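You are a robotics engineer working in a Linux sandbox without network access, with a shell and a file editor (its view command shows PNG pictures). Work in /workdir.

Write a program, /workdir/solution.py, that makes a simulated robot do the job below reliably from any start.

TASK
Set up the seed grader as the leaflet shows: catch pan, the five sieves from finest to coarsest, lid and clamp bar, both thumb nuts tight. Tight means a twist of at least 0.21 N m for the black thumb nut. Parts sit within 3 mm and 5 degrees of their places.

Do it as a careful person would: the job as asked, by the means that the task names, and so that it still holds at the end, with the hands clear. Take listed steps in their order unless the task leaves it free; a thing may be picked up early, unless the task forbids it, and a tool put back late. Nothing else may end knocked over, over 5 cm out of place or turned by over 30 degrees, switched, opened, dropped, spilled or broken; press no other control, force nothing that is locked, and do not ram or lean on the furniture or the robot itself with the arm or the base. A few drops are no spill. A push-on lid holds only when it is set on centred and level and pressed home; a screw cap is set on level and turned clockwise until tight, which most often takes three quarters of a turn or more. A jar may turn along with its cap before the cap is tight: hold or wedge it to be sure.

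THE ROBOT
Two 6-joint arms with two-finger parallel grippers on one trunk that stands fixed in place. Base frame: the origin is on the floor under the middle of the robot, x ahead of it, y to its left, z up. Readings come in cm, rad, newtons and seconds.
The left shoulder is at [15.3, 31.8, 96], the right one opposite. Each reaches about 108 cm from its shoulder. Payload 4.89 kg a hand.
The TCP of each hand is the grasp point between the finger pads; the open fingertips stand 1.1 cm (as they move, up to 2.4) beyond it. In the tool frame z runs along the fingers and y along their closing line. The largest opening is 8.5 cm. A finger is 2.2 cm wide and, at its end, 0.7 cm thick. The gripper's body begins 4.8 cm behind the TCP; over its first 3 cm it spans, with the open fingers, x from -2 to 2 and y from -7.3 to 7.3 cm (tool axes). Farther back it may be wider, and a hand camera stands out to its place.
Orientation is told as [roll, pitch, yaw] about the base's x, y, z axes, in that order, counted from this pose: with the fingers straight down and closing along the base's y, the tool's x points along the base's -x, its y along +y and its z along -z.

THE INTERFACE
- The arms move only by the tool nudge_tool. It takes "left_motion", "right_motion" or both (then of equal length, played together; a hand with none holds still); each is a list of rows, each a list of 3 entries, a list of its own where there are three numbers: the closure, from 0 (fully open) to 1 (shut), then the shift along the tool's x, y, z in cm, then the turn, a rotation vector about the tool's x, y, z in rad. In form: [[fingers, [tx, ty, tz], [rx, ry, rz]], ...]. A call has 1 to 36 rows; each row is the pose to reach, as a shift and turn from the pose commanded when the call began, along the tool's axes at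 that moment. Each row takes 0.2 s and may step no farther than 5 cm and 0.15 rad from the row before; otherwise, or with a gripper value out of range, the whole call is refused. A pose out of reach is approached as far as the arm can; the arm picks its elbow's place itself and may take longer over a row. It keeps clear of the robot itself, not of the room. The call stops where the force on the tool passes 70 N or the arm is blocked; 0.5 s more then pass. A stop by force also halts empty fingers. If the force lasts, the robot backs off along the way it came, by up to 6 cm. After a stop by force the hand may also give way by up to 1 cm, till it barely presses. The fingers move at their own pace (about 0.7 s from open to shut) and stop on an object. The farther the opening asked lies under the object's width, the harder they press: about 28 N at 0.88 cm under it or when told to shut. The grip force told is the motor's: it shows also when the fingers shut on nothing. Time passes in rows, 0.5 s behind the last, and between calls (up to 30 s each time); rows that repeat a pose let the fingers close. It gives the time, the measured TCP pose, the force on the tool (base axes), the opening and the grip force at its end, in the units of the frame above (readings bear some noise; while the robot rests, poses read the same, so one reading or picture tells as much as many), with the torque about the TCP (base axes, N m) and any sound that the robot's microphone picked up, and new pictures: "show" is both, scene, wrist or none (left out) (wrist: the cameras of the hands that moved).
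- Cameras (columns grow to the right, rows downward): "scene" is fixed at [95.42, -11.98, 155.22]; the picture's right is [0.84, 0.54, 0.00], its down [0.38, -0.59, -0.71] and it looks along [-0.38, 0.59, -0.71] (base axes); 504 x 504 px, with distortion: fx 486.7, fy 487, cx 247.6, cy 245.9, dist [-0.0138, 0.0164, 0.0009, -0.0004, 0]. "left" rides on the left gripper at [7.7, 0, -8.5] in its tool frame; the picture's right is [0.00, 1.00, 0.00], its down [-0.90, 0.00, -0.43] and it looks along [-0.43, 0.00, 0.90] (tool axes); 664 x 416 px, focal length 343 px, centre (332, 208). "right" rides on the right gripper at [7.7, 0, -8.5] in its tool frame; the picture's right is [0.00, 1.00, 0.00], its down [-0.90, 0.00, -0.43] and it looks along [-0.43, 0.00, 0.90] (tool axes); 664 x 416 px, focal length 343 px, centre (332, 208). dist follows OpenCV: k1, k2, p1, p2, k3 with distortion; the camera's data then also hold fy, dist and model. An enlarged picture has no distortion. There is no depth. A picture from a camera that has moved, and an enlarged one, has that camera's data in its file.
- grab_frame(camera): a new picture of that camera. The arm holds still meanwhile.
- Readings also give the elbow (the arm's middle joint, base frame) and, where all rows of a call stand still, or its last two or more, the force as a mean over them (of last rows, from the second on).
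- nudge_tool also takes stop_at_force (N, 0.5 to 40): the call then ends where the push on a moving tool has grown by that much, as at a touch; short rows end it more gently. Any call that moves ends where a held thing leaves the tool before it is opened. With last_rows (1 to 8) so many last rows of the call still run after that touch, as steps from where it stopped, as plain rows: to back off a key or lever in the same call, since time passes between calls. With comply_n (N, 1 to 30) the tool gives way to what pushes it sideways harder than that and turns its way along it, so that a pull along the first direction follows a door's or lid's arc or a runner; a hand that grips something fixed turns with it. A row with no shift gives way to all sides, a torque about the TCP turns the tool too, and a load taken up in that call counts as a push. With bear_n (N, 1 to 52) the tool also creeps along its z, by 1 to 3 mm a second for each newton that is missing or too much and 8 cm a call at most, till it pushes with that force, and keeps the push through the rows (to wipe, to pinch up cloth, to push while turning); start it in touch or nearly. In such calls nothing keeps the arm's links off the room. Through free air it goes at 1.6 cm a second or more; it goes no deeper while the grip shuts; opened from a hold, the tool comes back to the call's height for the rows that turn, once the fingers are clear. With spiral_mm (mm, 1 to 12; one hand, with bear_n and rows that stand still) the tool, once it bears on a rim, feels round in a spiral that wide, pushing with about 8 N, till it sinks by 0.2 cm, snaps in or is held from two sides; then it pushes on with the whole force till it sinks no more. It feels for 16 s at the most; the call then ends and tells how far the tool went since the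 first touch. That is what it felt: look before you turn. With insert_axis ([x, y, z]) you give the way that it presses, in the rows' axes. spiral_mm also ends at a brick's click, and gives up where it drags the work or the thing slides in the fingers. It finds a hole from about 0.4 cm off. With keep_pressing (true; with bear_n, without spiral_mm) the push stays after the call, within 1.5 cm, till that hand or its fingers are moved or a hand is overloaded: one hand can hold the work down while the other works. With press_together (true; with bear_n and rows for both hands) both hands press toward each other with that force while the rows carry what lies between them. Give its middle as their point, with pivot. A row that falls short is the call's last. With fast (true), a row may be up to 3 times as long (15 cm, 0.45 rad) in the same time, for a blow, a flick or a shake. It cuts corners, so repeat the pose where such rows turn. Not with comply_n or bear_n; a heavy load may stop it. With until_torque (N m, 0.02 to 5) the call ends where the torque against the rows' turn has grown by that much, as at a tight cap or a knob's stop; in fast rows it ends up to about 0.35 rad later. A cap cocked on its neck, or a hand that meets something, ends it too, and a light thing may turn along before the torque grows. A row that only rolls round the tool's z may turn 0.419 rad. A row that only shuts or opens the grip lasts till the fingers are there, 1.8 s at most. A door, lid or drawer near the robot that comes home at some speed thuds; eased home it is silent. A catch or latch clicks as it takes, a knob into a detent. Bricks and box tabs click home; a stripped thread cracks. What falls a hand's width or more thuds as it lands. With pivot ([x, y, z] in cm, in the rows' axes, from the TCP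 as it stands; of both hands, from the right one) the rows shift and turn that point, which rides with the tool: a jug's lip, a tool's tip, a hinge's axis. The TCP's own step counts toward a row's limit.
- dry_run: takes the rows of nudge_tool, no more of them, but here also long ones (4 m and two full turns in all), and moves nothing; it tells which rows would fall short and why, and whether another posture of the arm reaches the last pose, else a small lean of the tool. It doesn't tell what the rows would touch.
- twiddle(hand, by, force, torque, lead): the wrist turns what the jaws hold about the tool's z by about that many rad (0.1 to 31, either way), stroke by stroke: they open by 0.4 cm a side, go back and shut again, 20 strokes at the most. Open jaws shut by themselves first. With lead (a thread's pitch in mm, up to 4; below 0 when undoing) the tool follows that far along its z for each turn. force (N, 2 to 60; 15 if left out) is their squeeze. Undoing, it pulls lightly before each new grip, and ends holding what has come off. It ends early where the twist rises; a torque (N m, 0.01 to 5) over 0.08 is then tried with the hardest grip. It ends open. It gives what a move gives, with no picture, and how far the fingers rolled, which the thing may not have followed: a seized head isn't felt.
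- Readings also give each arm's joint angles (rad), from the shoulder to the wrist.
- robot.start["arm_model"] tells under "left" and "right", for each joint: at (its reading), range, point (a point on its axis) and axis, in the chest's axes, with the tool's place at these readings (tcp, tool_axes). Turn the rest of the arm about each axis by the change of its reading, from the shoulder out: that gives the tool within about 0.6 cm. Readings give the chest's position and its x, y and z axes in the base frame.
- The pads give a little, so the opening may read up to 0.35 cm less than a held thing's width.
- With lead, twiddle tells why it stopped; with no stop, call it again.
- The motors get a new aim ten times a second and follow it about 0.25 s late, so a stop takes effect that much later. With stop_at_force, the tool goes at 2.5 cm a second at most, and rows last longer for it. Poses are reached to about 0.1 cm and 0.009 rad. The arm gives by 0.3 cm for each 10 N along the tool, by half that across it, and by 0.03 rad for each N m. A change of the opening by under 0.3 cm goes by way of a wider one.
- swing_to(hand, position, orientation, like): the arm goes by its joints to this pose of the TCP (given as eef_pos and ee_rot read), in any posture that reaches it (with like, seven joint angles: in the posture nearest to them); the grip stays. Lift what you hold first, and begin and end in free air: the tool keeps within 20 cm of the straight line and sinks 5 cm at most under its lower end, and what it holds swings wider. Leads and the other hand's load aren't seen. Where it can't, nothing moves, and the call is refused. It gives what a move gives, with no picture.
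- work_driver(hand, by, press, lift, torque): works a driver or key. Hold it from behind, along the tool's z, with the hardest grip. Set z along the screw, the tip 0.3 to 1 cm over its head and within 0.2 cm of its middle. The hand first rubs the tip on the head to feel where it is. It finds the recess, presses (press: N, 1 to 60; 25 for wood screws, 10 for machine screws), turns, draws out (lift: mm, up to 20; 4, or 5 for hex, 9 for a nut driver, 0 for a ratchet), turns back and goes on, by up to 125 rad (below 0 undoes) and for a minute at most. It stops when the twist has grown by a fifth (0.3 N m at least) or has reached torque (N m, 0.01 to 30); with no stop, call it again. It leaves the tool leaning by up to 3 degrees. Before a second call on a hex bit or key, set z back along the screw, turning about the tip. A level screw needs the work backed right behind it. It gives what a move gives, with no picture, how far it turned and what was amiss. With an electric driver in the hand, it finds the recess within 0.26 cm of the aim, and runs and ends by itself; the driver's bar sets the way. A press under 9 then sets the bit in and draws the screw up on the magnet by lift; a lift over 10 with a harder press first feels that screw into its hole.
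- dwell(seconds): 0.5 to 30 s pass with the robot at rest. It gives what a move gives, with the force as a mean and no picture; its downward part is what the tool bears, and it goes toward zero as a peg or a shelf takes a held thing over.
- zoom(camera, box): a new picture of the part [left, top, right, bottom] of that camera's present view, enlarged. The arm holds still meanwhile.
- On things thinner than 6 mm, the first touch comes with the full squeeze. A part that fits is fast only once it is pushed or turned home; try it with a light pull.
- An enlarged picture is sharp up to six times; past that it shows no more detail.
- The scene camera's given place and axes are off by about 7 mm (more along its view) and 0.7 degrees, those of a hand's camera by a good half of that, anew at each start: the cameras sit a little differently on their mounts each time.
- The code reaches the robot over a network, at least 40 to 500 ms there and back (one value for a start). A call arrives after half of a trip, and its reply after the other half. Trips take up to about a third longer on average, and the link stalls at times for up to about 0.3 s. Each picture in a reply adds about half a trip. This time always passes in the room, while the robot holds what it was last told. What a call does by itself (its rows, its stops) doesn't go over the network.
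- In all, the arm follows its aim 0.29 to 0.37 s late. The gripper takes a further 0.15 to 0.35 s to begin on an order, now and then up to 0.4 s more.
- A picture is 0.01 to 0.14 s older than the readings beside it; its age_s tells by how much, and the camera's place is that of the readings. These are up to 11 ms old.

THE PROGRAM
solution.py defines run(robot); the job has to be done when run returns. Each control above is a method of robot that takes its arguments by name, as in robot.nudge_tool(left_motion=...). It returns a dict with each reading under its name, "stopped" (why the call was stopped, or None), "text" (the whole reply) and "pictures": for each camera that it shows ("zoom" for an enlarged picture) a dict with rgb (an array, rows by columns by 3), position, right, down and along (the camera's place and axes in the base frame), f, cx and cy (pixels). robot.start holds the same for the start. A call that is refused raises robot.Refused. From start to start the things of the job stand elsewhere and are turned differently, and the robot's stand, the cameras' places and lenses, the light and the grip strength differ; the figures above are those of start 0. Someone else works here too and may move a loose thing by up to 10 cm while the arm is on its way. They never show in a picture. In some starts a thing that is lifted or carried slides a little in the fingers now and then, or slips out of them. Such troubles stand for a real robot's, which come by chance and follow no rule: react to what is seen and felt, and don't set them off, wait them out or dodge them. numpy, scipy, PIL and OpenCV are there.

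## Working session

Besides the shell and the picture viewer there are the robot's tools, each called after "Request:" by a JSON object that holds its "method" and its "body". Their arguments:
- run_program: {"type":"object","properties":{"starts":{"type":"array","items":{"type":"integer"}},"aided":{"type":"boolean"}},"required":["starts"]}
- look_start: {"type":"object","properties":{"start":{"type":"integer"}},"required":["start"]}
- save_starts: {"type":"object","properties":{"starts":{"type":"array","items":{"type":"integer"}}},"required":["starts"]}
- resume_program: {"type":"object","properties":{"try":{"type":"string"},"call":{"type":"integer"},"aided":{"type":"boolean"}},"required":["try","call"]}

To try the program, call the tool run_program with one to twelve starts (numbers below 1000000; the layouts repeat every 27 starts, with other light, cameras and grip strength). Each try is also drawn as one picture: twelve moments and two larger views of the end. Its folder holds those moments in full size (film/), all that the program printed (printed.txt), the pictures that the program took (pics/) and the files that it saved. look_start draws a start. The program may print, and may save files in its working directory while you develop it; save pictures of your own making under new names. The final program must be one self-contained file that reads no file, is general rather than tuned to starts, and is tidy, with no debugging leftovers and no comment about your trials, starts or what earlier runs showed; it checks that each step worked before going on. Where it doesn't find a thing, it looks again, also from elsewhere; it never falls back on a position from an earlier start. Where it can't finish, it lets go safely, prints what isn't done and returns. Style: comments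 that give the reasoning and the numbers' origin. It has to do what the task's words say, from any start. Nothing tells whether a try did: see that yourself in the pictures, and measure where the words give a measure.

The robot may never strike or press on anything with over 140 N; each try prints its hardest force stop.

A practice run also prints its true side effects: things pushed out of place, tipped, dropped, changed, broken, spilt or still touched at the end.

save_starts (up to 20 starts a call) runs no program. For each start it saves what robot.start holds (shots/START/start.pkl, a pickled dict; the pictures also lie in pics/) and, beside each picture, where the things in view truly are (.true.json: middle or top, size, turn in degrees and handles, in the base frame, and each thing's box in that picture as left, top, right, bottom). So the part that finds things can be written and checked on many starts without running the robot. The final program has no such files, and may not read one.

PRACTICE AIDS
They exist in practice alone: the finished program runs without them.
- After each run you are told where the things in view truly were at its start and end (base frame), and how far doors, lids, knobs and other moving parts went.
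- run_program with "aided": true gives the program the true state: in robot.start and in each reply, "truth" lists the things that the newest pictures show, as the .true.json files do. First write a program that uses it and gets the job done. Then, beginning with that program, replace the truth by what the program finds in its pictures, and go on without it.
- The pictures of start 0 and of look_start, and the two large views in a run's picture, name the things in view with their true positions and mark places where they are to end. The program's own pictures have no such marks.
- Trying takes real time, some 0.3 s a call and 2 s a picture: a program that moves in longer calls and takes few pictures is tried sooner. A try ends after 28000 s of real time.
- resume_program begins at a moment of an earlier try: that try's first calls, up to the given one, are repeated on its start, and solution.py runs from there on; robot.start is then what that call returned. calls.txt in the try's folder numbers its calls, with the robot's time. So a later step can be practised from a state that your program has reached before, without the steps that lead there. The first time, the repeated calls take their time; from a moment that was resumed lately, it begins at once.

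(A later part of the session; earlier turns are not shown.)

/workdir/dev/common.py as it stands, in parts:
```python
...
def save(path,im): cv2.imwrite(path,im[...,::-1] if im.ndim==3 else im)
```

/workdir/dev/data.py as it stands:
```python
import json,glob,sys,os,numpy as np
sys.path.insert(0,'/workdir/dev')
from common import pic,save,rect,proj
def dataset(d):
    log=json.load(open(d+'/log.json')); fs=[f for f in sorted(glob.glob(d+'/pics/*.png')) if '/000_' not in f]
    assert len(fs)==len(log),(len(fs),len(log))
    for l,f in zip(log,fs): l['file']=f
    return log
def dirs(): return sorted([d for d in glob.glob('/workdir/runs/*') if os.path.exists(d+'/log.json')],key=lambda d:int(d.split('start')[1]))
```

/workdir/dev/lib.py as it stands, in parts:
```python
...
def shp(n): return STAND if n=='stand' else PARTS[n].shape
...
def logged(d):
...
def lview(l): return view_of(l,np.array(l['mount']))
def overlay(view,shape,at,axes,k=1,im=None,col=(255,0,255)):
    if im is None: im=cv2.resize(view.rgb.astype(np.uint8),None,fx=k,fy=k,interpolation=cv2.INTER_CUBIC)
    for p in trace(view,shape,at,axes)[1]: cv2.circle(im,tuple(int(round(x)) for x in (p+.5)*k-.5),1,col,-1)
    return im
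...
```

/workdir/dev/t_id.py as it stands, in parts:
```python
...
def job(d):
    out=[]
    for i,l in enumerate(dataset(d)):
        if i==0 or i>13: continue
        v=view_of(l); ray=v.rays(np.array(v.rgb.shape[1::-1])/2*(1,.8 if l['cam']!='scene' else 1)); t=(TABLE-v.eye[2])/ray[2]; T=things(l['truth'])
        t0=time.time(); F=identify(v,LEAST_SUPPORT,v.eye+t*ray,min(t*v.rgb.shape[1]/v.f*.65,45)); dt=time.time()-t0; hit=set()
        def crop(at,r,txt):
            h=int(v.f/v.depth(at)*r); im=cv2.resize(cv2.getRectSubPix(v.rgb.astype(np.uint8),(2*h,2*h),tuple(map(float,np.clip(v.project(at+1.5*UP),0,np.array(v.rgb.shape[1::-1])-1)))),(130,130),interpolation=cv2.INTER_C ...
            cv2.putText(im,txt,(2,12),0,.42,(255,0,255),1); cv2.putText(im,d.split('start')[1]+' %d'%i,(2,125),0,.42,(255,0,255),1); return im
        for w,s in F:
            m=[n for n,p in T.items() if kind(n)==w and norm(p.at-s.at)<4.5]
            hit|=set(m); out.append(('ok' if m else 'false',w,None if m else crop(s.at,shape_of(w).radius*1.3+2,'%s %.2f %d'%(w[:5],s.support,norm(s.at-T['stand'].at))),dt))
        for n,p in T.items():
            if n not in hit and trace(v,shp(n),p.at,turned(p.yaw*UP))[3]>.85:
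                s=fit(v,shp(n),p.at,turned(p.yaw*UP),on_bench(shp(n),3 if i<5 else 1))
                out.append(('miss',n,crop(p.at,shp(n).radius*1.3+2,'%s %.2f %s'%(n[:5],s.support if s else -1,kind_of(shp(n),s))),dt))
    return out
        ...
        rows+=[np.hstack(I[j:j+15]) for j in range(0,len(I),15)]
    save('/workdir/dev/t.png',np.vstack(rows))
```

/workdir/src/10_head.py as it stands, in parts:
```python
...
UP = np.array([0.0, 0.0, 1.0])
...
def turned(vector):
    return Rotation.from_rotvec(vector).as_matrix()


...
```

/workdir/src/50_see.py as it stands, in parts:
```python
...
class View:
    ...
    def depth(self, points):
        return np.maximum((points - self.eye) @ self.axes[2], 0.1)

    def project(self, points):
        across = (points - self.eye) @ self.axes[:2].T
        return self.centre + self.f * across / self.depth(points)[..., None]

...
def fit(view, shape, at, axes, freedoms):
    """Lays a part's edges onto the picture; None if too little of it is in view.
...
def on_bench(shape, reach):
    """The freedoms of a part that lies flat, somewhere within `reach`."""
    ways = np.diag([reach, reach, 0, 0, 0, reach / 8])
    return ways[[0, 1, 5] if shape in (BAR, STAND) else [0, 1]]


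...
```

Request:
{"method": "run_program", "body": {"starts": [1,2,3,5,12,16], "aided": true}}

```text
start 1: the program ran to its end; ended at 272 s after 107 calls; force stops 0; side effects: sieve blue is still touched; picture: runs/021_start1/film.png
truly, at the start (base frame, cm): seed grader stand middle [88.2, -5.0, 86.6], turned -78.0 degrees; catch pan middle [95.6, 16.3, 75.6], turned 164.0 degrees; blue sieve middle [87.5, -22.7, 75.6], turned -79.0 degrees; green sieve middle [84.5, 15.3, 75.6], turned 172.0 degrees; yellow sieve middle [70.6, -38.5, 75.6], turned 176.0 degrees; orange sieve middle [66.9, -5.2, 75.6], turned -159.0 degrees; red sieve middle [68.3, -27.1, 75.6], turned 12.0 degrees; white sieve lid middle [66.9, 9.2, 75.2], turned -14.0 degrees; clamp bar middle [76.2, 0.2, 74.6], turned -82.0 degrees; black thumb nut middle [95.8, -29.3, 74.9], turned -53.0 degrees; black thumb nut middle [67.5, -18.3, 74.9], turned 42.0 degrees; grey cage middle [77.5, 38.5, 76.1], turned -90.0 degrees; grey cage middle [84.0, 38.5, 76.1], turned -90.0 degrees; orange nozzle middle [75.5, 48.2, 76.8], turned -90.0 degrees; grey cage middle [90.5, 38.5, 76.1], turned -90.0 degrees
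truly, at the end (base frame, cm): seed grader stand middle [88.2, -5.0, 86.6], turned -78.0 degrees; catch pan middle [88.2, -4.9, 80.0], turned 165.0 degrees; blue sieve middle [80.2, -5.6, 86.3], turned -71.0 degrees; green sieve middle [84.5, 15.3, 75.6], turned 172.0 degrees; yellow sieve middle [70.6, -38.5, 75.6], turned 176.0 degrees; orange sieve middle [66.9, -5.2, 75.6], turned -159.0 degrees; red sieve middle [68.3, -27.1, 75.6], turned 12.0 degrees; white sieve lid middle [66.9, 9.2, 75.2], turned -14.0 degrees; clamp bar middle [76.2, 0.2, 74.6], turned -82.0 degrees; black thumb nut middle [95.8, -29.3, 74.9], turned -53.0 degrees; black thumb nut middle [67.5, -18.3, 74.9], turned 42.0 degrees; leaflet middle [113.9, 4.3, 87.3], turned -90.0 degrees
99, in travel
    raise Trouble(f'the {hand.side} hand touched something on its way')
<run_path>.Trouble: the right hand touched something on its way

stock 10 [88.17 -4.97] 101.7 cat:l-10* cat:r0 stock 10 [88.2  -4.95] 101.8 cat:r0 cat:r0 blu:r0 | fitted 1 cpu 47

start 2: the program ran to its end; ended at 652 s after 326 calls; force stops 0; side effects: sieve nut is still touched; picture: runs/021_start2/film.png
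truly, at the start (base frame, cm): seed grader stand middle [62.1, 50.4, 86.6], turned 149.0 degrees; catch pan middle [48.6, 67.8, 75.6], turned -65.0 degrees; blue sieve middle [68.2, 63.4, 75.6], turned 129.0 degrees; green sieve middle [44.9, 81.7, 75.6], turned 22.0 degrees; yellow sieve middle [82.2, 32.8, 75.6], turned 51.0 degrees; orange sieve middle [61.8, 71.6, 75.6], turned -54.0 degrees; red sieve middle [88.8, 44.7, 75.6], turned -92.0 degrees; white sieve lid middle [38.9, 60.2, 75.2], turned 94.0 degrees; clamp bar middle [50.0, 44.5, 74.6], turned -57.0 degrees; black thumb nut middle [77.6, 41.8, 74.9], turned -151.0 degrees; black thumb nut middle [71.7, 27.9, 74.9], turned -104.0 degrees; grey cage middle [27.6, 82.0, 76.1], turned -45.0 degrees
truly, at the end (base frame, cm): seed grader stand middle [62.1, 50.4, 86.6], turned 149.0 degrees; catch pan middle [62.1, 50.4, 80.0], turned -65.0 degrees; blue sieve middle [62.1, 50.4, 82.6], turned 68.0 degrees; green sieve middle [62.1, 50.5, 85.2], turned 23.0 degrees; yellow sieve middle [62.1, 50.5, 87.8], turned 79.0 degrees; orange sieve middle [62.1, 50.4, 90.4], turned -54.0 degrees; red sieve middle [62.1, 50.5, 93.0], turned -92.0 degrees; white sieve lid middle [62.1, 50.6, 95.2], turned 94.0 degrees; clamp bar middle [62.2, 50.4, 98.0], turned -31.0 degrees; black thumb nut middle [77.6, 41.8, 74.9], turned -151.0 degrees; black thumb nut middle [57.1, 53.5, 101.1], turned 95.0 degrees; leaflet middle [94.1, 67.0, 87.3], turned -38.0 degrees
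   raise Trouble(f'the {name} does not show in the fingers as it should')
<run_path>.Trouble: the first nut does not show in the fingers as it should

stock 10 [62.18 50.47] 149.3 cat:l0 blu:l8* blu:l0 gre:l0 yel:l10* yel:l0 ora:l0 red:l0 lid:l0 cla:l35 fir:l6 | fitted 8 cpu 35

start 3: the program ran to its end; ended at 1138 s after 471 calls; force stops 0; side effects: sieve nut is still touched; picture: runs/021_start3/film.png
truly, at the start (base frame, cm): seed grader stand middle [84.9, -8.6, 86.6], turned -100.0 degrees; catch pan middle [76.4, 19.3, 75.6], turned 128.0 degrees; blue sieve middle [88.7, -27.7, 75.6], turned -85.0 degrees; green sieve middle [90.7, 25.7, 75.6], turned 10.0 degrees; yellow sieve middle [96.4, -39.8, 75.6], turned -173.0 degrees; orange sieve middle [92.7, 9.1, 75.6], turned 93.0 degrees; red sieve middle [80.0, -42.5, 75.6], turned -36.0 degrees; white sieve lid middle [69.9, 4.9, 75.2], turned -119.0 degrees; clamp bar middle [67.4, -11.9, 74.6], turned 68.0 degrees; black thumb nut middle [82.3, 9.5, 74.9], turned 115.0 degrees; black thumb nut middle [78.8, -31.4, 74.9], turned 84.0 degrees; grey cage middle [77.5, 38.5, 76.1], turned -90.0 degrees
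truly, at the end (base frame, cm): seed grader stand middle [85.0, -8.5, 86.6], turned -101.0 degrees; catch pan middle [84.9, -8.5, 80.0], turned 162.0 degrees; blue sieve middle [84.9, -8.6, 82.6], turned -85.0 degrees; yellow sieve middle [84.8, -8.6, 87.8], turned -142.0 degrees; orange sieve middle [84.8, -8.6, 90.4], turned 107.0 degrees; red sieve middle [84.9, -8.6, 93.0], turned -37.0 degrees; white sieve lid middle [85.0, -8.5, 95.2], turned -119.0 degrees; clamp bar middle [85.0, -8.5, 97.2], turned 79.0 degrees; black thumb nut middle [86.1, -2.4, 98.7], turned 124.0 degrees; black thumb nut middle [78.8, -31.4, 81.4], turned 85.0 degrees; leaflet middle [113.5, -3.4, 87.3], turned -86.0 degrees
  raise Trouble(f'the {name} does not show in the fingers as it should')
<run_path>.Trouble: the second nut does not show in the fingers as it should

stock 10 [84.87 -8.56] 79.8 cat:l0* stock 10 [84.86 -8.59] 79.8 cat:l0* cat:r0 blu:r0 gre:l0* gre:r0 yel:r-2 ora:l-8* ora:r-2 red:r0 lid:r-2 cla:r-6 fir:r-16 sec:r0 | fitted 9 cpu 58

start 5: the program ran to its end; ended at 67 s after 22 calls; force stops 0; side effects: none; picture: runs/021_start5/film.png
truly, at the start (base frame, cm): seed grader stand middle [84.6, -13.8, 86.6], turned 97.0 degrees; catch pan middle [78.9, 1.7, 75.6], turned 3.0 degrees; blue sieve middle [93.9, -43.6, 75.6], turned 142.0 degrees; green sieve middle [92.0, 10.8, 75.6], turned -21.0 degrees; yellow sieve middle [71.4, -45.5, 75.6], turned 109.0 degrees; orange sieve middle [74.6, 13.8, 75.6], turned 76.0 degrees; red sieve middle [70.6, -19.1, 75.6], turned 69.0 degrees; white sieve lid middle [66.3, -4.0, 75.2], turned -58.0 degrees; clamp bar middle [80.9, -30.9, 74.6], turned -153.0 degrees; black thumb nut middle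 [67.3, -33.0, 74.9], turned -57.0 degrees; black thumb nut middle [96.7, -23.4, 74.9], turned -85.0 degrees
truly, at the end (base frame, cm): seed grader stand middle [84.6, -13.8, 86.6], turned 97.0 degrees; catch pan middle [82.9, 8.5, 75.6], turned 4.0 degrees; blue sieve middle [93.9, -43.6, 75.6], turned 142.0 degrees; green sieve middle [92.0, 10.8, 75.6], turned -21.0 degrees; yellow sieve middle [71.4, -45.5, 75.6], turned 109.0 degrees; orange sieve middle [74.6, 13.8, 75.6], turned 76.0 degrees; red sieve middle [70.6, -19.1, 75.6], turned 69.0 degrees; white sieve lid middle [66.3, -4.0, 75.2], turned -58.0 degrees; clamp bar middle [80.9, -30.9, 74.6], turned -153.0 degrees; black thumb nut middle [67.3, -33.0, 74.9], turned -57.0 degrees; black thumb nut middle [96.7, -23.4, 74.9], turned -85.0 degrees; grey cage middle [77.5, 28.5, 76.1], turned -90.0 degrees; grey cage middle [84.0, 28.5, 76.1], turned -90.0 degrees; leaflet middle [113.5, -8.8, 87.3], turned -88.0 degrees; orange nozzle middle [75.5, 38.2, 76.8], turned -90.0 degrees; orange nozzle middle [75.5, 42.5, 76.8], turned -90.0 degrees
    raise Trouble(f'the {grip.side} hand has no room at {self.place.at.round(1)}')
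<run_path>.Trouble: the right hand has no room at [83.   8.4 74. ]

stock 10 [ 84.63 -13.85] 97.5 cat:r0 | fitted 0 cpu 23

start 12: the program ran to its end; ended at 353 s after 142 calls; force stops 0; side effects: none; picture: runs/021_start12/film.png
truly, at the start (base frame, cm): seed grader stand middle [67.9, 59.7, 86.6], turned 113.0 degrees; catch pan middle [47.1, 65.8, 75.6], turned -14.0 degrees; blue sieve middle [67.0, 38.0, 75.6], turned 75.0 degrees; green sieve middle [37.1, 78.8, 75.6], turned -130.0 degrees; yellow sieve middle [79.0, 44.7, 75.6], turned 109.0 degrees; orange sieve middle [46.5, 86.5, 75.6], turned 27.0 degrees; red sieve middle [75.6, 27.8, 75.6], turned 179.0 degrees; white sieve lid middle [29.7, 69.9, 75.2], turned -109.0 degrees; clamp bar middle [51.2, 47.9, 74.6], turned 95.0 degrees; black thumb nut middle [89.5, 55.7, 74.9], turned -161.0 degrees; black thumb nut middle [58.5, 32.9, 74.9], turned 171.0 degrees; orange nozzle middle [15.8, 91.0, 76.8], turned -45.0 degrees; grey cage middle [24.0, 85.6, 76.1], turned -45.0 degrees; grey cage middle [28.6, 90.2, 76.1], turned -45.0 degrees; orange nozzle middle [12.7, 94.0, 76.8], turned -45.0 degrees; orange nozzle middle [9.7, 97.1, 76.8], turned -45.0 degrees
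truly, at the end (base frame, cm): seed grader stand middle [67.9, 59.7, 86.6], turned 113.0 degrees; catch pan middle [67.7, 59.7, 80.0], turned -13.0 degrees; blue sieve middle [67.8, 59.8, 82.6], turned 76.0 degrees; green sieve middle [67.8, 59.8, 85.2], turned -130.0 degrees; yellow sieve middle [67.8, 59.8, 87.8], turned 110.0 degrees; orange sieve middle [58.5, 75.1, 75.6], turned 11.0 degrees; red sieve middle [75.6, 27.8, 75.6], turned 179.0 degrees; white sieve lid middle [29.7, 69.9, 75.2], turned -109.0 degrees; clamp bar middle [51.2, 47.9, 74.6], turned 95.0 degrees; black thumb nut middle [89.5, 55.7, 74.9], turned -161.0 degrees; black thumb nut middle [58.5, 32.9, 74.9], turned 171.0 degrees; leaflet middle [77.2, 83.4, 87.3], turned -52.0 degrees; grey cage middle [33.2, 94.8, 76.1], turned -45.0 degrees; grey cage middle [28.6, 90.2, 76.1], turned -45.0 degrees; grey cage middle [24.0, 85.6, 76.1], turned -45.0 degrees
on.py", line 423, in play
    raise Trouble(f'the {name} slipped out of the fingers')
<run_path>.Trouble: the orange sieve slipped out of the fingers

stock 10 [67.8  59.77] 112.8 cat:l0 blu:l0 gre:l0 yel:l-10* yel:l0 ora:l0 | fitted 4 cpu 29

start 16: the program ran to its end; ended at 817 s after 338 calls; force stops 0; side effects: sieve bar is still touched; picture: runs/021_start16/film.png
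truly, at the start (base frame, cm): seed grader stand middle [92.2, -5.1, 86.6], turned 108.0 degrees; catch pan middle [96.7, 22.9, 75.6], turned -21.0 degrees; blue sieve middle [90.8, -22.8, 75.6], turned -61.0 degrees; green sieve middle [83.8, 24.1, 75.6], turned -60.0 degrees; yellow sieve middle [92.7, -38.8, 75.6], turned 129.0 degrees; orange sieve middle [75.4, -0.1, 75.6], turned 70.0 degrees; red sieve middle [77.4, -16.7, 75.6], turned -93.0 degrees; white sieve lid middle [70.8, 12.3, 75.2], turned 134.0 degrees; clamp bar middle [64.3, -10.3, 74.6], turned -70.0 degrees; black thumb nut middle [72.3, -26.0, 74.9], turned 104.0 degrees; black thumb nut middle [71.7, -41.5, 74.9], turned 81.0 degrees
truly, at the end (base frame, cm): seed grader stand middle [92.2, -5.1, 86.6], turned 108.0 degrees; catch pan middle [92.2, -5.2, 80.0], turned -22.0 degrees; blue sieve middle [92.1, -5.2, 82.6], turned -61.0 degrees; orange sieve middle [91.9, -5.2, 90.4], turned 69.0 degrees; red sieve middle [91.9, -5.1, 93.0], turned -94.0 degrees; white sieve lid middle [91.9, -5.1, 95.2], turned 134.0 degrees; clamp bar middle [92.5, -5.3, 100.1], turned -72.0 degrees; black thumb nut middle [72.3, -26.0, 74.9], turned 104.0 degrees; black thumb nut middle [71.7, -41.5, 74.9], turned 81.0 degrees; leaflet middle [114.0, -5.1, 87.3], turned -89.0 degrees
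5, in set_down
    raise Trouble(f'the {name} stops {height:.2f} cm above its place')
<run_path>.Trouble: the clamp bar stops 2.92 cm above its place

stock 10 [92.14 -5.08] 108.2 cat:l-8* stock 10 [92.13 -5.11] 108.2 cat:l-8* cat:l-12* cat:r-6 blu:r-8 gre:l0* gre:r-8 yel:r-10 ora:r-14 red:r16 lid:r25 cla:l45 | fitted 7 cpu 59
```

```bash
cd /workdir && for s in 1 2 3 12 16; do echo == $s; grep -E "LOAD" runs/021_start$s/dbg.txt | sed 's/array//g; s/  */ /g' | cut -c1-150; done; grep -B6 TROUBLE runs/021_start12/dbg.txt | cut -c1-330;  grep -B7 TROUBLE runs/021_start1/dbg.txt | cut -c1-230
```

```text
== 1
34 LOAD catch pan [ 0.06 0. -0.27] [ 0. -0.22 0. ] sup 0.39 TRUE-est [(([0.02, 0.04, 0.17]), 0)]
37 LOAD catch pan [-0.07 0. 0.17] [0. 0.74 0. ] sup 0.62 TRUE-est [(([ 0.07, -0.05, -0.01]), 0)]
80 LOAD catch pan [-0.08 0. -0.17] [0. 0.7 0. ] sup 0.51 TRUE-est [(([-0.05, -0.02, -0.04]), 0)]
84 LOAD catch pan [-0. 0. -0.07] [-0. -0.24 0. ] sup 0.52 TRUE-est [(([-0.05, -0.02, 0.05]), 1)]
103 LOAD blue sieve [ 0.09 -0. -0.02] [-0. -0.03 0. ] sup 0.47 TRUE-est [(([-0.09, 0.01, 0.1 ]), 0)]
== 2
29 LOAD catch pan [-0.15 0. 0.28] [ 0. 3.17 -0. ] sup 0.41 TRUE-est [(([ 0.01, -0.01, -0.23]), 0)]
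34 LOAD catch pan [-0.07 0. 0. ] [-0. -1.23 -0. ] sup 0.42 TRUE-est [(([ 0.06, 0.05, -0.18]), 3)]
105 LOAD blue sieve [ 0.28 0. -0.31] [ 0. -2. -0.] sup 0.46 TRUE-est [(([-0.31, 0.02, 0.31]), 0)]
107 LOAD blue sieve [0.02 0. 0.03] [ 0. -0.34 -0. ] sup 0.46 TRUE-est [(([-0.29, 0.01, 0.3 ]), 2)]
144 LOAD blue sieve [-0.2 0. 0.11] [0. 1.53 0. ] sup 0.47 TRUE-est [(([ 0.04, 0.05, -0.11]), 0)]
149 LOAD blue sieve [ 0.18 -0. -0.16] [-0. -1.25 0. ] sup 0.73 TRUE-est [(([-0.17, 0.03, -0.01]), 1)]
167 LOAD green sieve [-0.04 0. 0.02] [ 0. 0.24 -0. ] sup 0.66 TRUE-est [(([-0.07, -0.03, -0.06]), 0)]
171 LOAD green sieve [-0. -0. -0.02] [ 0. 0.15 -0. ] sup 0.66 TRUE-est [(([-0.13, 0.03, -0.01]), 0)]
190 LOAD yellow sieve [ 0.19 -0. -0.19] [ 0. -1.13 0. ] sup 0.45 TRUE-est [(([-0.14, -0.03, 0.2 ]), 1)]
194 LOAD yellow sieve [ 0.01 -0. 0.09] [0. 0.89 0. ] sup 0.39 TRUE-est [(([-0.19, 0. , 0.1 ]), 1)]
212 LOAD yellow sieve [0.01 0. 0.01] [0. 0.2 0. ] sup 0.58 TRUE-est [(([-0.1, -0. , 0. ]), 0)]
216 LOAD yellow sieve [-0.05 0. 0. ] [ 0. 0.18 -0. ] sup 0.76 TRUE-est [(([-0.12, 0.02, -0.05]), 0)]
234 LOAD orange sieve [ 0.02 -0. -0.03] [-0. 0.3 -0. ] sup 0.78 TRUE-est [(([-0.15, -0.02, 0.01]), 0)]
237 LOAD orange sieve [ 0.03 0. -0. ] [-0. -0.03 0. ] sup 0.74 TRUE-est [(([-0.17, -0.03, 0.01]), 0)]
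255 LOAD red sieve [ 0.06 0. -0.02] [-0. 0.22 0. ] sup 0.74 TRUE-est [(([-0.15, 0.01, 0.04]), 0)]
259 LOAD red sieve [-0. 0. -0.02] [-0. -0.07 -0. ] sup 0.67 TRUE-est [(([-0.15, 0.04, 0.06]), 1)]
277 LOAD lid [-0.03 0. -0.04] [-0. -0.54 -0. ] sup 0.61 TRUE-est [(([-0.13, -0. , 0. ]), 0)]
282 LOAD lid [-0.06 0. 0.09] [0. 0.26 0. ] sup 0.74 TRUE-est [(([-0.07, -0.01, -0.08]), 0)]
300 LOAD clamp bar [-0.19 -0. -0.35] [-0. 0.05 -0. ] sup 0.75 TRUE-est [(([ 0.16, -0.05, 0.25]), 0)]
304 LOAD clamp bar [-0.06 0. -0.42] [-0. 2.09 -0. ] sup 0.62 TRUE-est [(([0.19, 0.01, 0.76]), 0)]
322 LOAD first nut [ 0.42 0. -0.36] [-0. -2.29 0. ] sup 0.48 TRUE-est [(([-0.27, 0.01, 0.35]), 1)]
== 3
51 LOAD catch pan [ 0.02 0. -0.08] [-0. 0.04 -0. ] sup 0.52 TRUE-est [(([-0.05, 0.03, 0.03]), 0)]
54 LOAD catch pan [-0.05 -0. -0.01] [-0. 0.24 0. ] sup 0.64 TRUE-est [(([0.01, 0.03, 0.02]), 0)]
73 LOAD catch pan [0.05 0. 0.08] [ 0. 0.53 -0. ] sup 0.59 TRUE-est [(([-0.04, 0.03, 0.01]), 0)]
79 LOAD catch pan [ 0.02 -0. 0.03] [-0. -0.03 0. ] sup 0.55 TRUE-est [(([ 0.01, -0.02, -0.08]), 0)]
98 LOAD blue sieve [-0.05 0. 0.08] [-0. 0.69 0. ] sup 0.54 TRUE-est [(([ 0.05, 0.03, -0.03]), 0)]
102 LOAD blue sieve [ 0.1 -0. -0.19] [-0. -1.05 0. ] sup 0.45 TRUE-est [(([-0.12, 0.04, 0.07]), 1)]
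122 LOAD green sieve [ 0.07 0. -0. ] [ 0. 0.42 -0. ] sup 0.67 TRUE-est [(([-0.01, -0.03, 0.02]), 0)]
124 LOAD green sieve [-0.02 -0. 0.04] [ 0. -0.08 0. ] sup 0.61 TRUE-est [(([-0.03, 0.04, -0.03]), 1)]
144 LOAD green sieve [-0.04 0. 0.09] [-0. 1.4 -0. ] sup 0.48 TRUE-est [(([ 0.08, -0.01, -0.17]), 0)]
147 LOAD green sieve [ 0.29 0. -0.25] [-0. -2.15 0. ] sup 0.43 TRUE-est [(([-0.13, -0. , 0.1 ]), 1)]
165 LOAD yellow sieve [-0. 0. -0.03] [ 0. 0.47 -0. ] sup 0.66 TRUE-est [(([-0.03, -0.02, -0.03]), 0)]
169 LOAD yellow sieve [-0.05 0. 0.05] [-0. 0.49 0. ] sup 0.52 TRUE-est [(([ 0.02, -0.03, -0.04]), 0)]
188 LOAD orange sieve [ 0.06 0. -0.01] [-0. 0.07 -0. ] sup 0.61 TRUE-est [(([-0.01, -0.02, 0.03]), 0)]
190 LOAD orange sieve [ 0.02 -0. 0.04] [-0. 0.15 -0. ] sup 0.68 TRUE-est [(([ 0.02, 0.04, -0.04]), 1)]
210 LOAD orange sieve [-0.01 0. -0.05] [-0. 0.73 0. ] sup 0.52 TRUE-est [(([ 0.1 , 0.05, -0.1 ]), 0)]
213 LOAD orange sieve [ 0.31 0. -0.23] [-0. -1.76 -0. ] sup 0.45 TRUE-est [(([-0.14, 0.04, 0.12]), 1)]
231 LOAD red sieve [-0.03 0. 0.17] [ 0. 0.62 -0. ] sup 0.61 TRUE-est [(([-0.01, -0.06, -0.09]), 0)]
236 LOAD red sieve [ 0.2 -0. -0.23] [-0. -1.55 0. ] sup 0.39 TRUE-est [(([-0.15, -0. , 0.13]), 0)]
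254 LOAD lid [-0.06 0. 0.07] [-0. 0.06 -0. ] sup 0.59 TRUE-est [(([ 0.02, 0.01, -0.16]), 0)]
258 LOAD lid [ 0.03 0. -0.05] [-0. -0.14 -0. ] sup 0.54 TRUE-est [(([ 0.01, -0.04, -0.09]), 0)]
276 LOAD clamp bar [-0.11 0. 0.11] [0. 0.56 0. ] sup 0.43 TRUE-est [(([ 0.02, -0.01, -0.08]), 0)]
280 LOAD clamp bar [-0.16 0. 0.23] [0. 1.27 0. ] sup 0.46 TRUE-est [(([ 0.16, 0.05, -0.29]), 1)]
323 LOAD first nut [-0.27 0. 0.21] [-0. 1.55 0. ] sup 0.5 TRUE-est [(([ 0.21, 0.04, -0.17]), 1)]
327 LOAD first nut [ 0.45 0. -0.25] [ 0. -1.48 -0. ] sup 0.5 TRUE-est [(([-0.13, 0.04, 0.04]), 2)]
== 12
29 LOAD catch pan [ 0.09 -0. -0.15] [-0. -0.13 0. ] sup 0.48 TRUE-est [(([-0.14, -0.03, 0.14]), 0)]
34 LOAD catch pan [-0.06 -0. 0.02] [ 0. 0.45 -0. ] sup 0.45 TRUE-est [(([-0.14, -0.02, 0.03]), 0)]
53 LOAD blue sieve [ 0.08 0. -0. ] [-0. 0.03 0. ] sup 0.51 TRUE-est [(([-0.17, -0.05, 0.11]), 0)]
57 LOAD blue sieve [-0.01 0. 0.06] [-0. 0.22 -0. ] sup 0.52 TRUE-est [(([-0.14, 0.04, 0.03]), 0)]
75 LOAD green sieve [-0.1 0. 0.06] [-0. 0.85 0. ] sup 0.49 TRUE-est [(([-0.08, 0.04, -0.09]), 0)]
79 LOAD green sieve [ 0.04 -0. -0.08] [-0. -0.42 0. ] sup 0.58 TRUE-est [(([-0.1 , -0.03, 0.08]), 1)]
97 LOAD yellow sieve [ 0.2 -0. -0.05] [-0. -0.59 -0. ] sup 0.46 TRUE-est [(([-0.17, -0.02, 0.15]), 0)]
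99 LOAD yellow sieve [ 0.03 -0. 0.02] [-0. 0.24 -0. ] sup 0.52 TRUE-est [(([-0.14, -0.03, 0.11]), 1)]
117 LOAD yellow sieve [-0.19 0. 0.08] [-0. 1.17 0. ] sup 0.47 TRUE-est [(([ 0. , -0.02, -0.05]), 0)]
121 LOAD yellow sieve [-0.03 -0. -0.02] [-0. 0.05 0. ] sup 0.48 TRUE-est [(([-0.01, 0.04, -0.14]), 1)]
140 LOAD orange sieve [-0.02 0. -0.02] [0. 0.38 0. ] sup 0.59 TRUE-est [(([-0.07, 0.04, 0.02]), 0)]
== 16
62 LOAD catch pan [-0.13 -0. -0.02] [ 0. 0.36 -0. ] sup 0.55 TRUE-est [(([ 0.04, 0.02, -0.04]), 0)]
64 LOAD catch pan [ 0.05 0. -0.02] [ 0. 0.1 -0. ] sup 0.52 TRUE-est [(([-0.07, -0.01, -0.02]), 0)]
84 LOAD catch pan [ 0.24 -0. -0.26] [-0. -0.33 0. ] sup 0.44 TRUE-est [(([-0.12, -0.02, 0.21]), 0)]
87 LOAD catch pan [-0.31 -0. 0.27] [-0. 1.33 -0. ] sup 0.46 TRUE-est [(([ 0.18, -0.03, -0.06]), 0)]
106 LOAD blue sieve [ 0.04 0. -0.07] [-0. -0.73 0. ] sup 0.45 TRUE-est [(([-0.11, 0.02, 0.11]), 0)]
110 LOAD blue sieve [ 0.03 -0. -0.01] [-0. 0.06 0. ] sup 0.38 TRUE-est [(([-0.15, 0.04, 0.11]), 1)]
130 LOAD green sieve [-0.04 -0. -0.02] [ 0. 0.35 -0. ] sup 0.52 TRUE-est [(([-0.05, -0.03, 0.01]), 0)]
132 LOAD green sieve [0. 0. 0.03] [-0. -0.07 -0. ] sup 0.6 TRUE-est [(([-0.03, 0.05, 0.01]), 0)]
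152 LOAD green sieve [0.02 0. 0.21] [-0. 0.69 0. ] sup 0.42 TRUE-est [(([ 0.12, 0.03, -0.02]), 0)]
156 LOAD green sieve [ 0.25 -0. -0.17] [ 0. -1.1 -0. ] sup 0.37 TRUE-est [(([-0.12, -0.04, 0.1 ]), 1)]
174 LOAD yellow sieve [-0.03 -0. -0.02] [0. 0.25 0. ] sup 0.68 TRUE-est [(([-0.02, -0.05, 0.07]), 0)]
178 LOAD yellow sieve [-0.1 0. 0.06] [0. 0.35 0. ] sup 0.42 TRUE-est [(([ 0.08, 0.03, -0.03]), 1)]
196 LOAD orange sieve [0.07 0. 0.02] [ 0. -0.12 0. ] sup 0.55 TRUE-est [(([-0.1 , 0.01, 0.12]), 0)]
199 LOAD orange sieve [ 0.2 -0. -0.12] [ 0. -0.63 0. ] sup 0.46 TRUE-est [(([-0.24, -0.01, 0.18]), 0)]
222 LOAD red sieve [ 0.1 -0. 0.02] [-0. 0.79 -0. ] sup 0.76 TRUE-est [(([-0.01, 0.03, 0.12]), 1)]
226 LOAD red sieve [ 0.01 -0. 0.05] [-0. 0.1 0. ] sup 0.57 TRUE-est [(([-0.05, -0.01, 0.1 ]), 1)]
244 LOAD lid [ 0.09 -0. 0.09] [ 0. -0.29 0. ] sup 0.77 TRUE-est [(([-0.02, 0.03, 0.01]), 0)]
248 LOAD lid [-0.01 0. 0. ] [-0. -0.13 -0. ] sup 0.82 TRUE-est [(([-0.05, 0. , -0.03]), 1)]
266 LOAD clamp bar [ 0.1 -0. 0.42] [-0. -1.05 0. ] sup 0.51 TRUE-est [(([-0.24, 0.06, -0.32]), 0)]
270 LOAD clamp bar [-0.03 0. -0. ] [-0. -1. -0.] sup 0.59 TRUE-est [(([-0.18, -0.05, -0.4 ]), 1)]
134     l t 335.5 1 [46.56 86.66 82.93  0.    0.    1.15] e [0.04 0.05 0.1 ] F [-0.2  0.7 -0.3] T [-0.01  0.01 -0.03] g 8.53 {'stop_at_force': 7.0}  
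135     l t 339.9 17 [46.48 86.65 76.26  0.    0.    1.15] e [-0.04  0.04 -0.07] F [-0.6  0.1 -0.3] T [0.03 0.01 0.01] g 8.53 {'stop_at_force': 4.0}  
137     l t 342.1 1 [46.47 86.64 76.3   0.    0.    1.15] e [-0.03  0.01  0.01] F [0.9 0.4 1. ] T [0.06 0.04 0.  ] g 7.79   
139     l t 347.0 17 [46.57 86.56 82.83  0.    0.    1.15] e [ 0.05 -0.05  0.  ] F [ 0.3  0.  -0.3] T [-0.01  0.01  0.02] g 7.79 {'stop_at_force': 7.0}  
140 LOAD orange sieve [-0.02  0.   -0.02] [0.   0.38 0.  ] sup 0.59 TRUE-est [(array([-0.07,  0.04,  0.02]), 0)]
141     l t 350.4 8 [54.28 75.78 83.03 -0.    0.07  1.02] e [0.08 0.07 0.03] F [ 0.7  0.2 -0.3] T [ 0.02 -0.02  0.02] g 7.79   
142 TROUBLE the orange sieve slipped out of the fingers
100     r t 253.8 1 [ 87.42 -22.67  76.28   0.     0.01   1.01] e [-0.03 -0.01 -0.02] F [-0.2  0.  -0.1] T [-0.02 -0.01  0.01] g 7.72   
102     r t 258.1 17 [ 87.51 -22.5   82.84   0.     0.01   1.01] e [0.03 0.15 0.01] F [ 0.2 -0.3 -0.3] T [0.01 0.02 0.05] g 7.72 {'stop_at_force': 7.0}  
103 LOAD blue sieve [ 0.09 -0.   -0.02] [-0.   -0.03  0.  ] sup 0.47 TRUE-est [(array([-0.09,  0.01,  0.1 ]), 0)]
104     r t 260.0 5 [ 84.17 -19.1   82.95   0.    -0.03   0.72] e [-0.05 -0.13 -0.05] F [-0.4 -0.1 -0.3] T [ 0.   -0.05  0.  ] g 7.72   
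105     r t 262.5 9 [80.08 -5.44 88.17 -0.   -0.14  1.12] e [-0.25 -0.07 -0.1 ] F [ 0.3 -0.8  0.2] T [-0.02 -0.02  0.02] g 7.72   
106     r t 267.6 22 [87.35 -5.01 85.12  0.   -0.01  1.02] e [0.12 0.06 0.23] F [ 1.1 -0.4  3.5] T [ 0.15  0.05 -0.02] g 7.68 {'stop_at_force': 7.0} stopped in row 22 (right hand): the force on the tool changed by as much as was a
107     r t 272.3 20 [80.31 -5.39 88.18  0.   -0.13  1.11] e [-0.02 -0.02 -0.09] F [ 0.  -0.4 -0.1] T [-0.04 -0.02  0.02] g 7.68 {'stop_at_force': 7.0}  
107 TROUBLE the right hand touched something on its way
```

```bash
cd /workdir && ls runs/021_start1/film; grep -A1 TROUBLE runs/021_start12/dbg.txt | cut -c1-400; tail -3 runs/021_start12/calls.txt | cut -c1-600; cat > dev/one.py <<'EOF'
def run(robot):
    r=robot.grab_frame(camera='right'); print([t for t in r['truth'] if 'blue' in t['name']]); print(robot.start['right_eef_pos'],robot.start['right_ee_rot'])
EOF
cp dev/one.py solution.py
```

```text
00_0s.png
01_20s.png
02_33s.png
03_56s.png
04_80s.png
05_98s.png
06_112s.png
07_139s.png
08_178s.png
09_214s.png
10_240s.png
11_272s.png
142 TROUBLE the orange sieve slipped out of the fingers
142     l t 353.1 8 [64.37 75.44 90.47  0.    0.03  1.02] e [0. 0. 0.] F [-0.5  0.2 -0.3] T [0.   0.03 0.  ] g 6.82  stopped in row 8 (left hand): the held thing left the tool; the commanded pose is now the measured one ['heard: thud']
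140 347.4 s grab_frame
141 350.4 s nudge_tool
142 353.1 s nudge_tool
```

View /workdir/runs/021_start1/film.png

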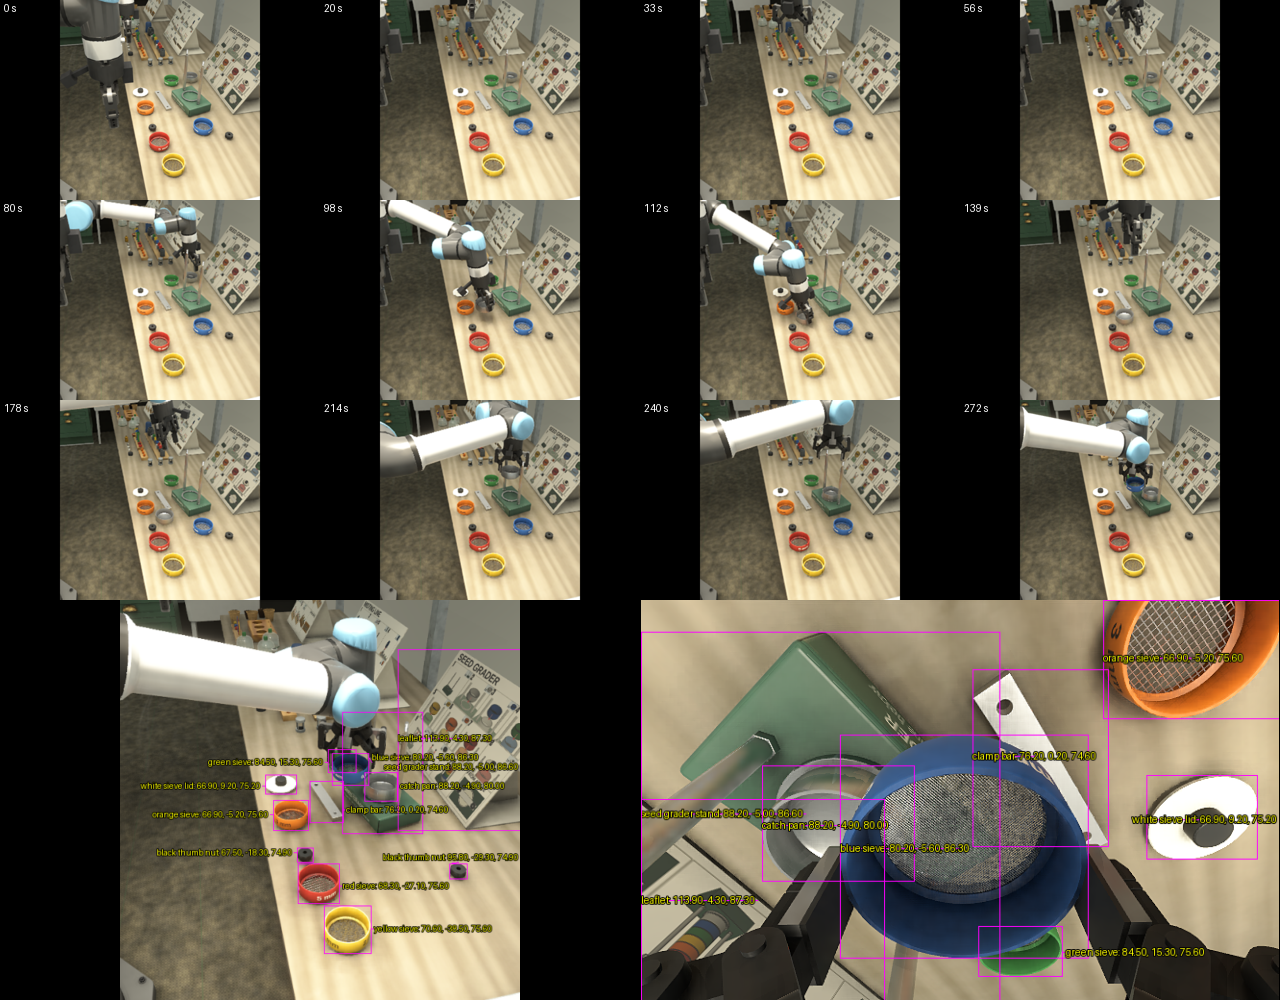

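Request:
{"method": "resume_program", "body": {"try": "021_start1", "call": 105, "aided": true}}

```text
start 1: the program ran to its end; ended at 263 s after 1 calls; force stops 0; side effects: sieve blue is still touched; picture: runs/022_start1/film.png
truly, at the start (base frame, cm): seed grader stand middle [88.2, -5.0, 86.6], turned -78.0 degrees; catch pan middle [95.6, 16.3, 75.6], turned 164.0 degrees; blue sieve middle [87.5, -22.7, 75.6], turned -79.0 degrees; green sieve middle [84.5, 15.3, 75.6], turned 172.0 degrees; yellow sieve middle [70.6, -38.5, 75.6], turned 176.0 degrees; orange sieve middle [66.9, -5.2, 75.6], turned -159.0 degrees; red sieve middle [68.3, -27.1, 75.6], turned 12.0 degrees; white sieve lid middle [66.9, 9.2, 75.2], turned -14.0 degrees; clamp bar middle [76.2, 0.2, 74.6], turned -82.0 degrees; black thumb nut middle [95.8, -29.3, 74.9], turned -53.0 degrees; black thumb nut middle [67.5, -18.3, 74.9], turned 42.0 degrees; grey cage middle [77.5, 38.5, 76.1], turned -90.0 degrees; grey cage middle [84.0, 38.5, 76.1], turned -90.0 degrees; orange nozzle middle [75.5, 48.2, 76.8], turned -90.0 degrees; grey cage middle [90.5, 38.5, 76.1], turned -90.0 degrees
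truly, at the end (base frame, cm): seed grader stand middle [88.2, -5.0, 86.6], turned -78.0 degrees; catch pan middle [88.2, -4.9, 80.0], turned 165.0 degrees; blue sieve middle [80.1, -5.4, 87.0], turned -71.0 degrees; green sieve middle [84.5, 15.3, 75.6], turned 172.0 degrees; yellow sieve middle [70.6, -38.5, 75.6], turned 176.0 degrees; orange sieve middle [66.9, -5.2, 75.6], turned -159.0 degrees; red sieve middle [68.3, -27.1, 75.6], turned 12.0 degrees; white sieve lid middle [66.9, 9.2, 75.2], turned -14.0 degrees; clamp bar middle [76.2, 0.2, 74.6], turned -82.0 degrees; black thumb nut middle [95.8, -29.3, 74.9], turned -53.0 degrees; black thumb nut middle [67.5, -18.3, 74.9], turned 42.0 degrees; leaflet middle [113.9, 4.3, 87.3], turned -90.0 degrees
[{'name': 'blue sieve', 'centre': [80.1, -5.4, 86.9], 'size': [7.8, 7.8, 3.2], 'yaw': -71.0, 'tilt': 7, 'foot_top_z': [84.7, 89.2]}]
[80.09, -5.44, 88.18] [-0.002, -0.136, 1.124]
```

```bash
cd /workdir/dev && cat > t_h.py <<'EOF'
from lib import *
ims=[]
for d,want in (('021_start2',(0,3,8,10)),('021_start3',(0,7,-1)),('021_start16',(-3,-2))):
    L=logged('/workdir/runs/'+d); S=[(l,L[i+1]) for i,l in enumerate(L[:-1]) if l.get('tag')=='shut' and L[i+1]['held']]
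    for k in want:
        l,m=S[k]; n=m['held'][0]; p=np.array(l['poses'][l['cam']]); v=lview(l); q=l['loose'][n]
        s=fit(v,shp(n),np.array(q[:3]),turned(q[3]*UP),on_bench(shp(n),.3))
        r=int(v.f/v.depth(s.at+shp(n).height*.7*UP)*(shp(n).radius+.5)); c=v.project(s.at+shp(n).height*.7*UP); K=int(np.ceil(310/r))
        im=overlay(v,shp(n),s.at,s.axes,K); im=cv2.getRectSubPix(im,(2*r*K,int(1.7*r*K)),tuple(map(float,c*K))); im=cv2.resize(im,(620,527),interpolation=cv2.INTER_AREA)
        im=(255*(im/255)**.7).astype(np.uint8)
        cv2.putText(im,'%s %.2f %s'%(n,s.support,((s.at-q[:3])@turned(p[5]*UP))[:2]),(5,15),0,.5,(255,0,255),1); ims.append(im)
save('/workdir/dev/t.png',np.vstack([np.hstack(ims[i:i+3]) for i in range(0,9,3)]))
EOF
python3 t_h.py
```

```text
(no output)
```

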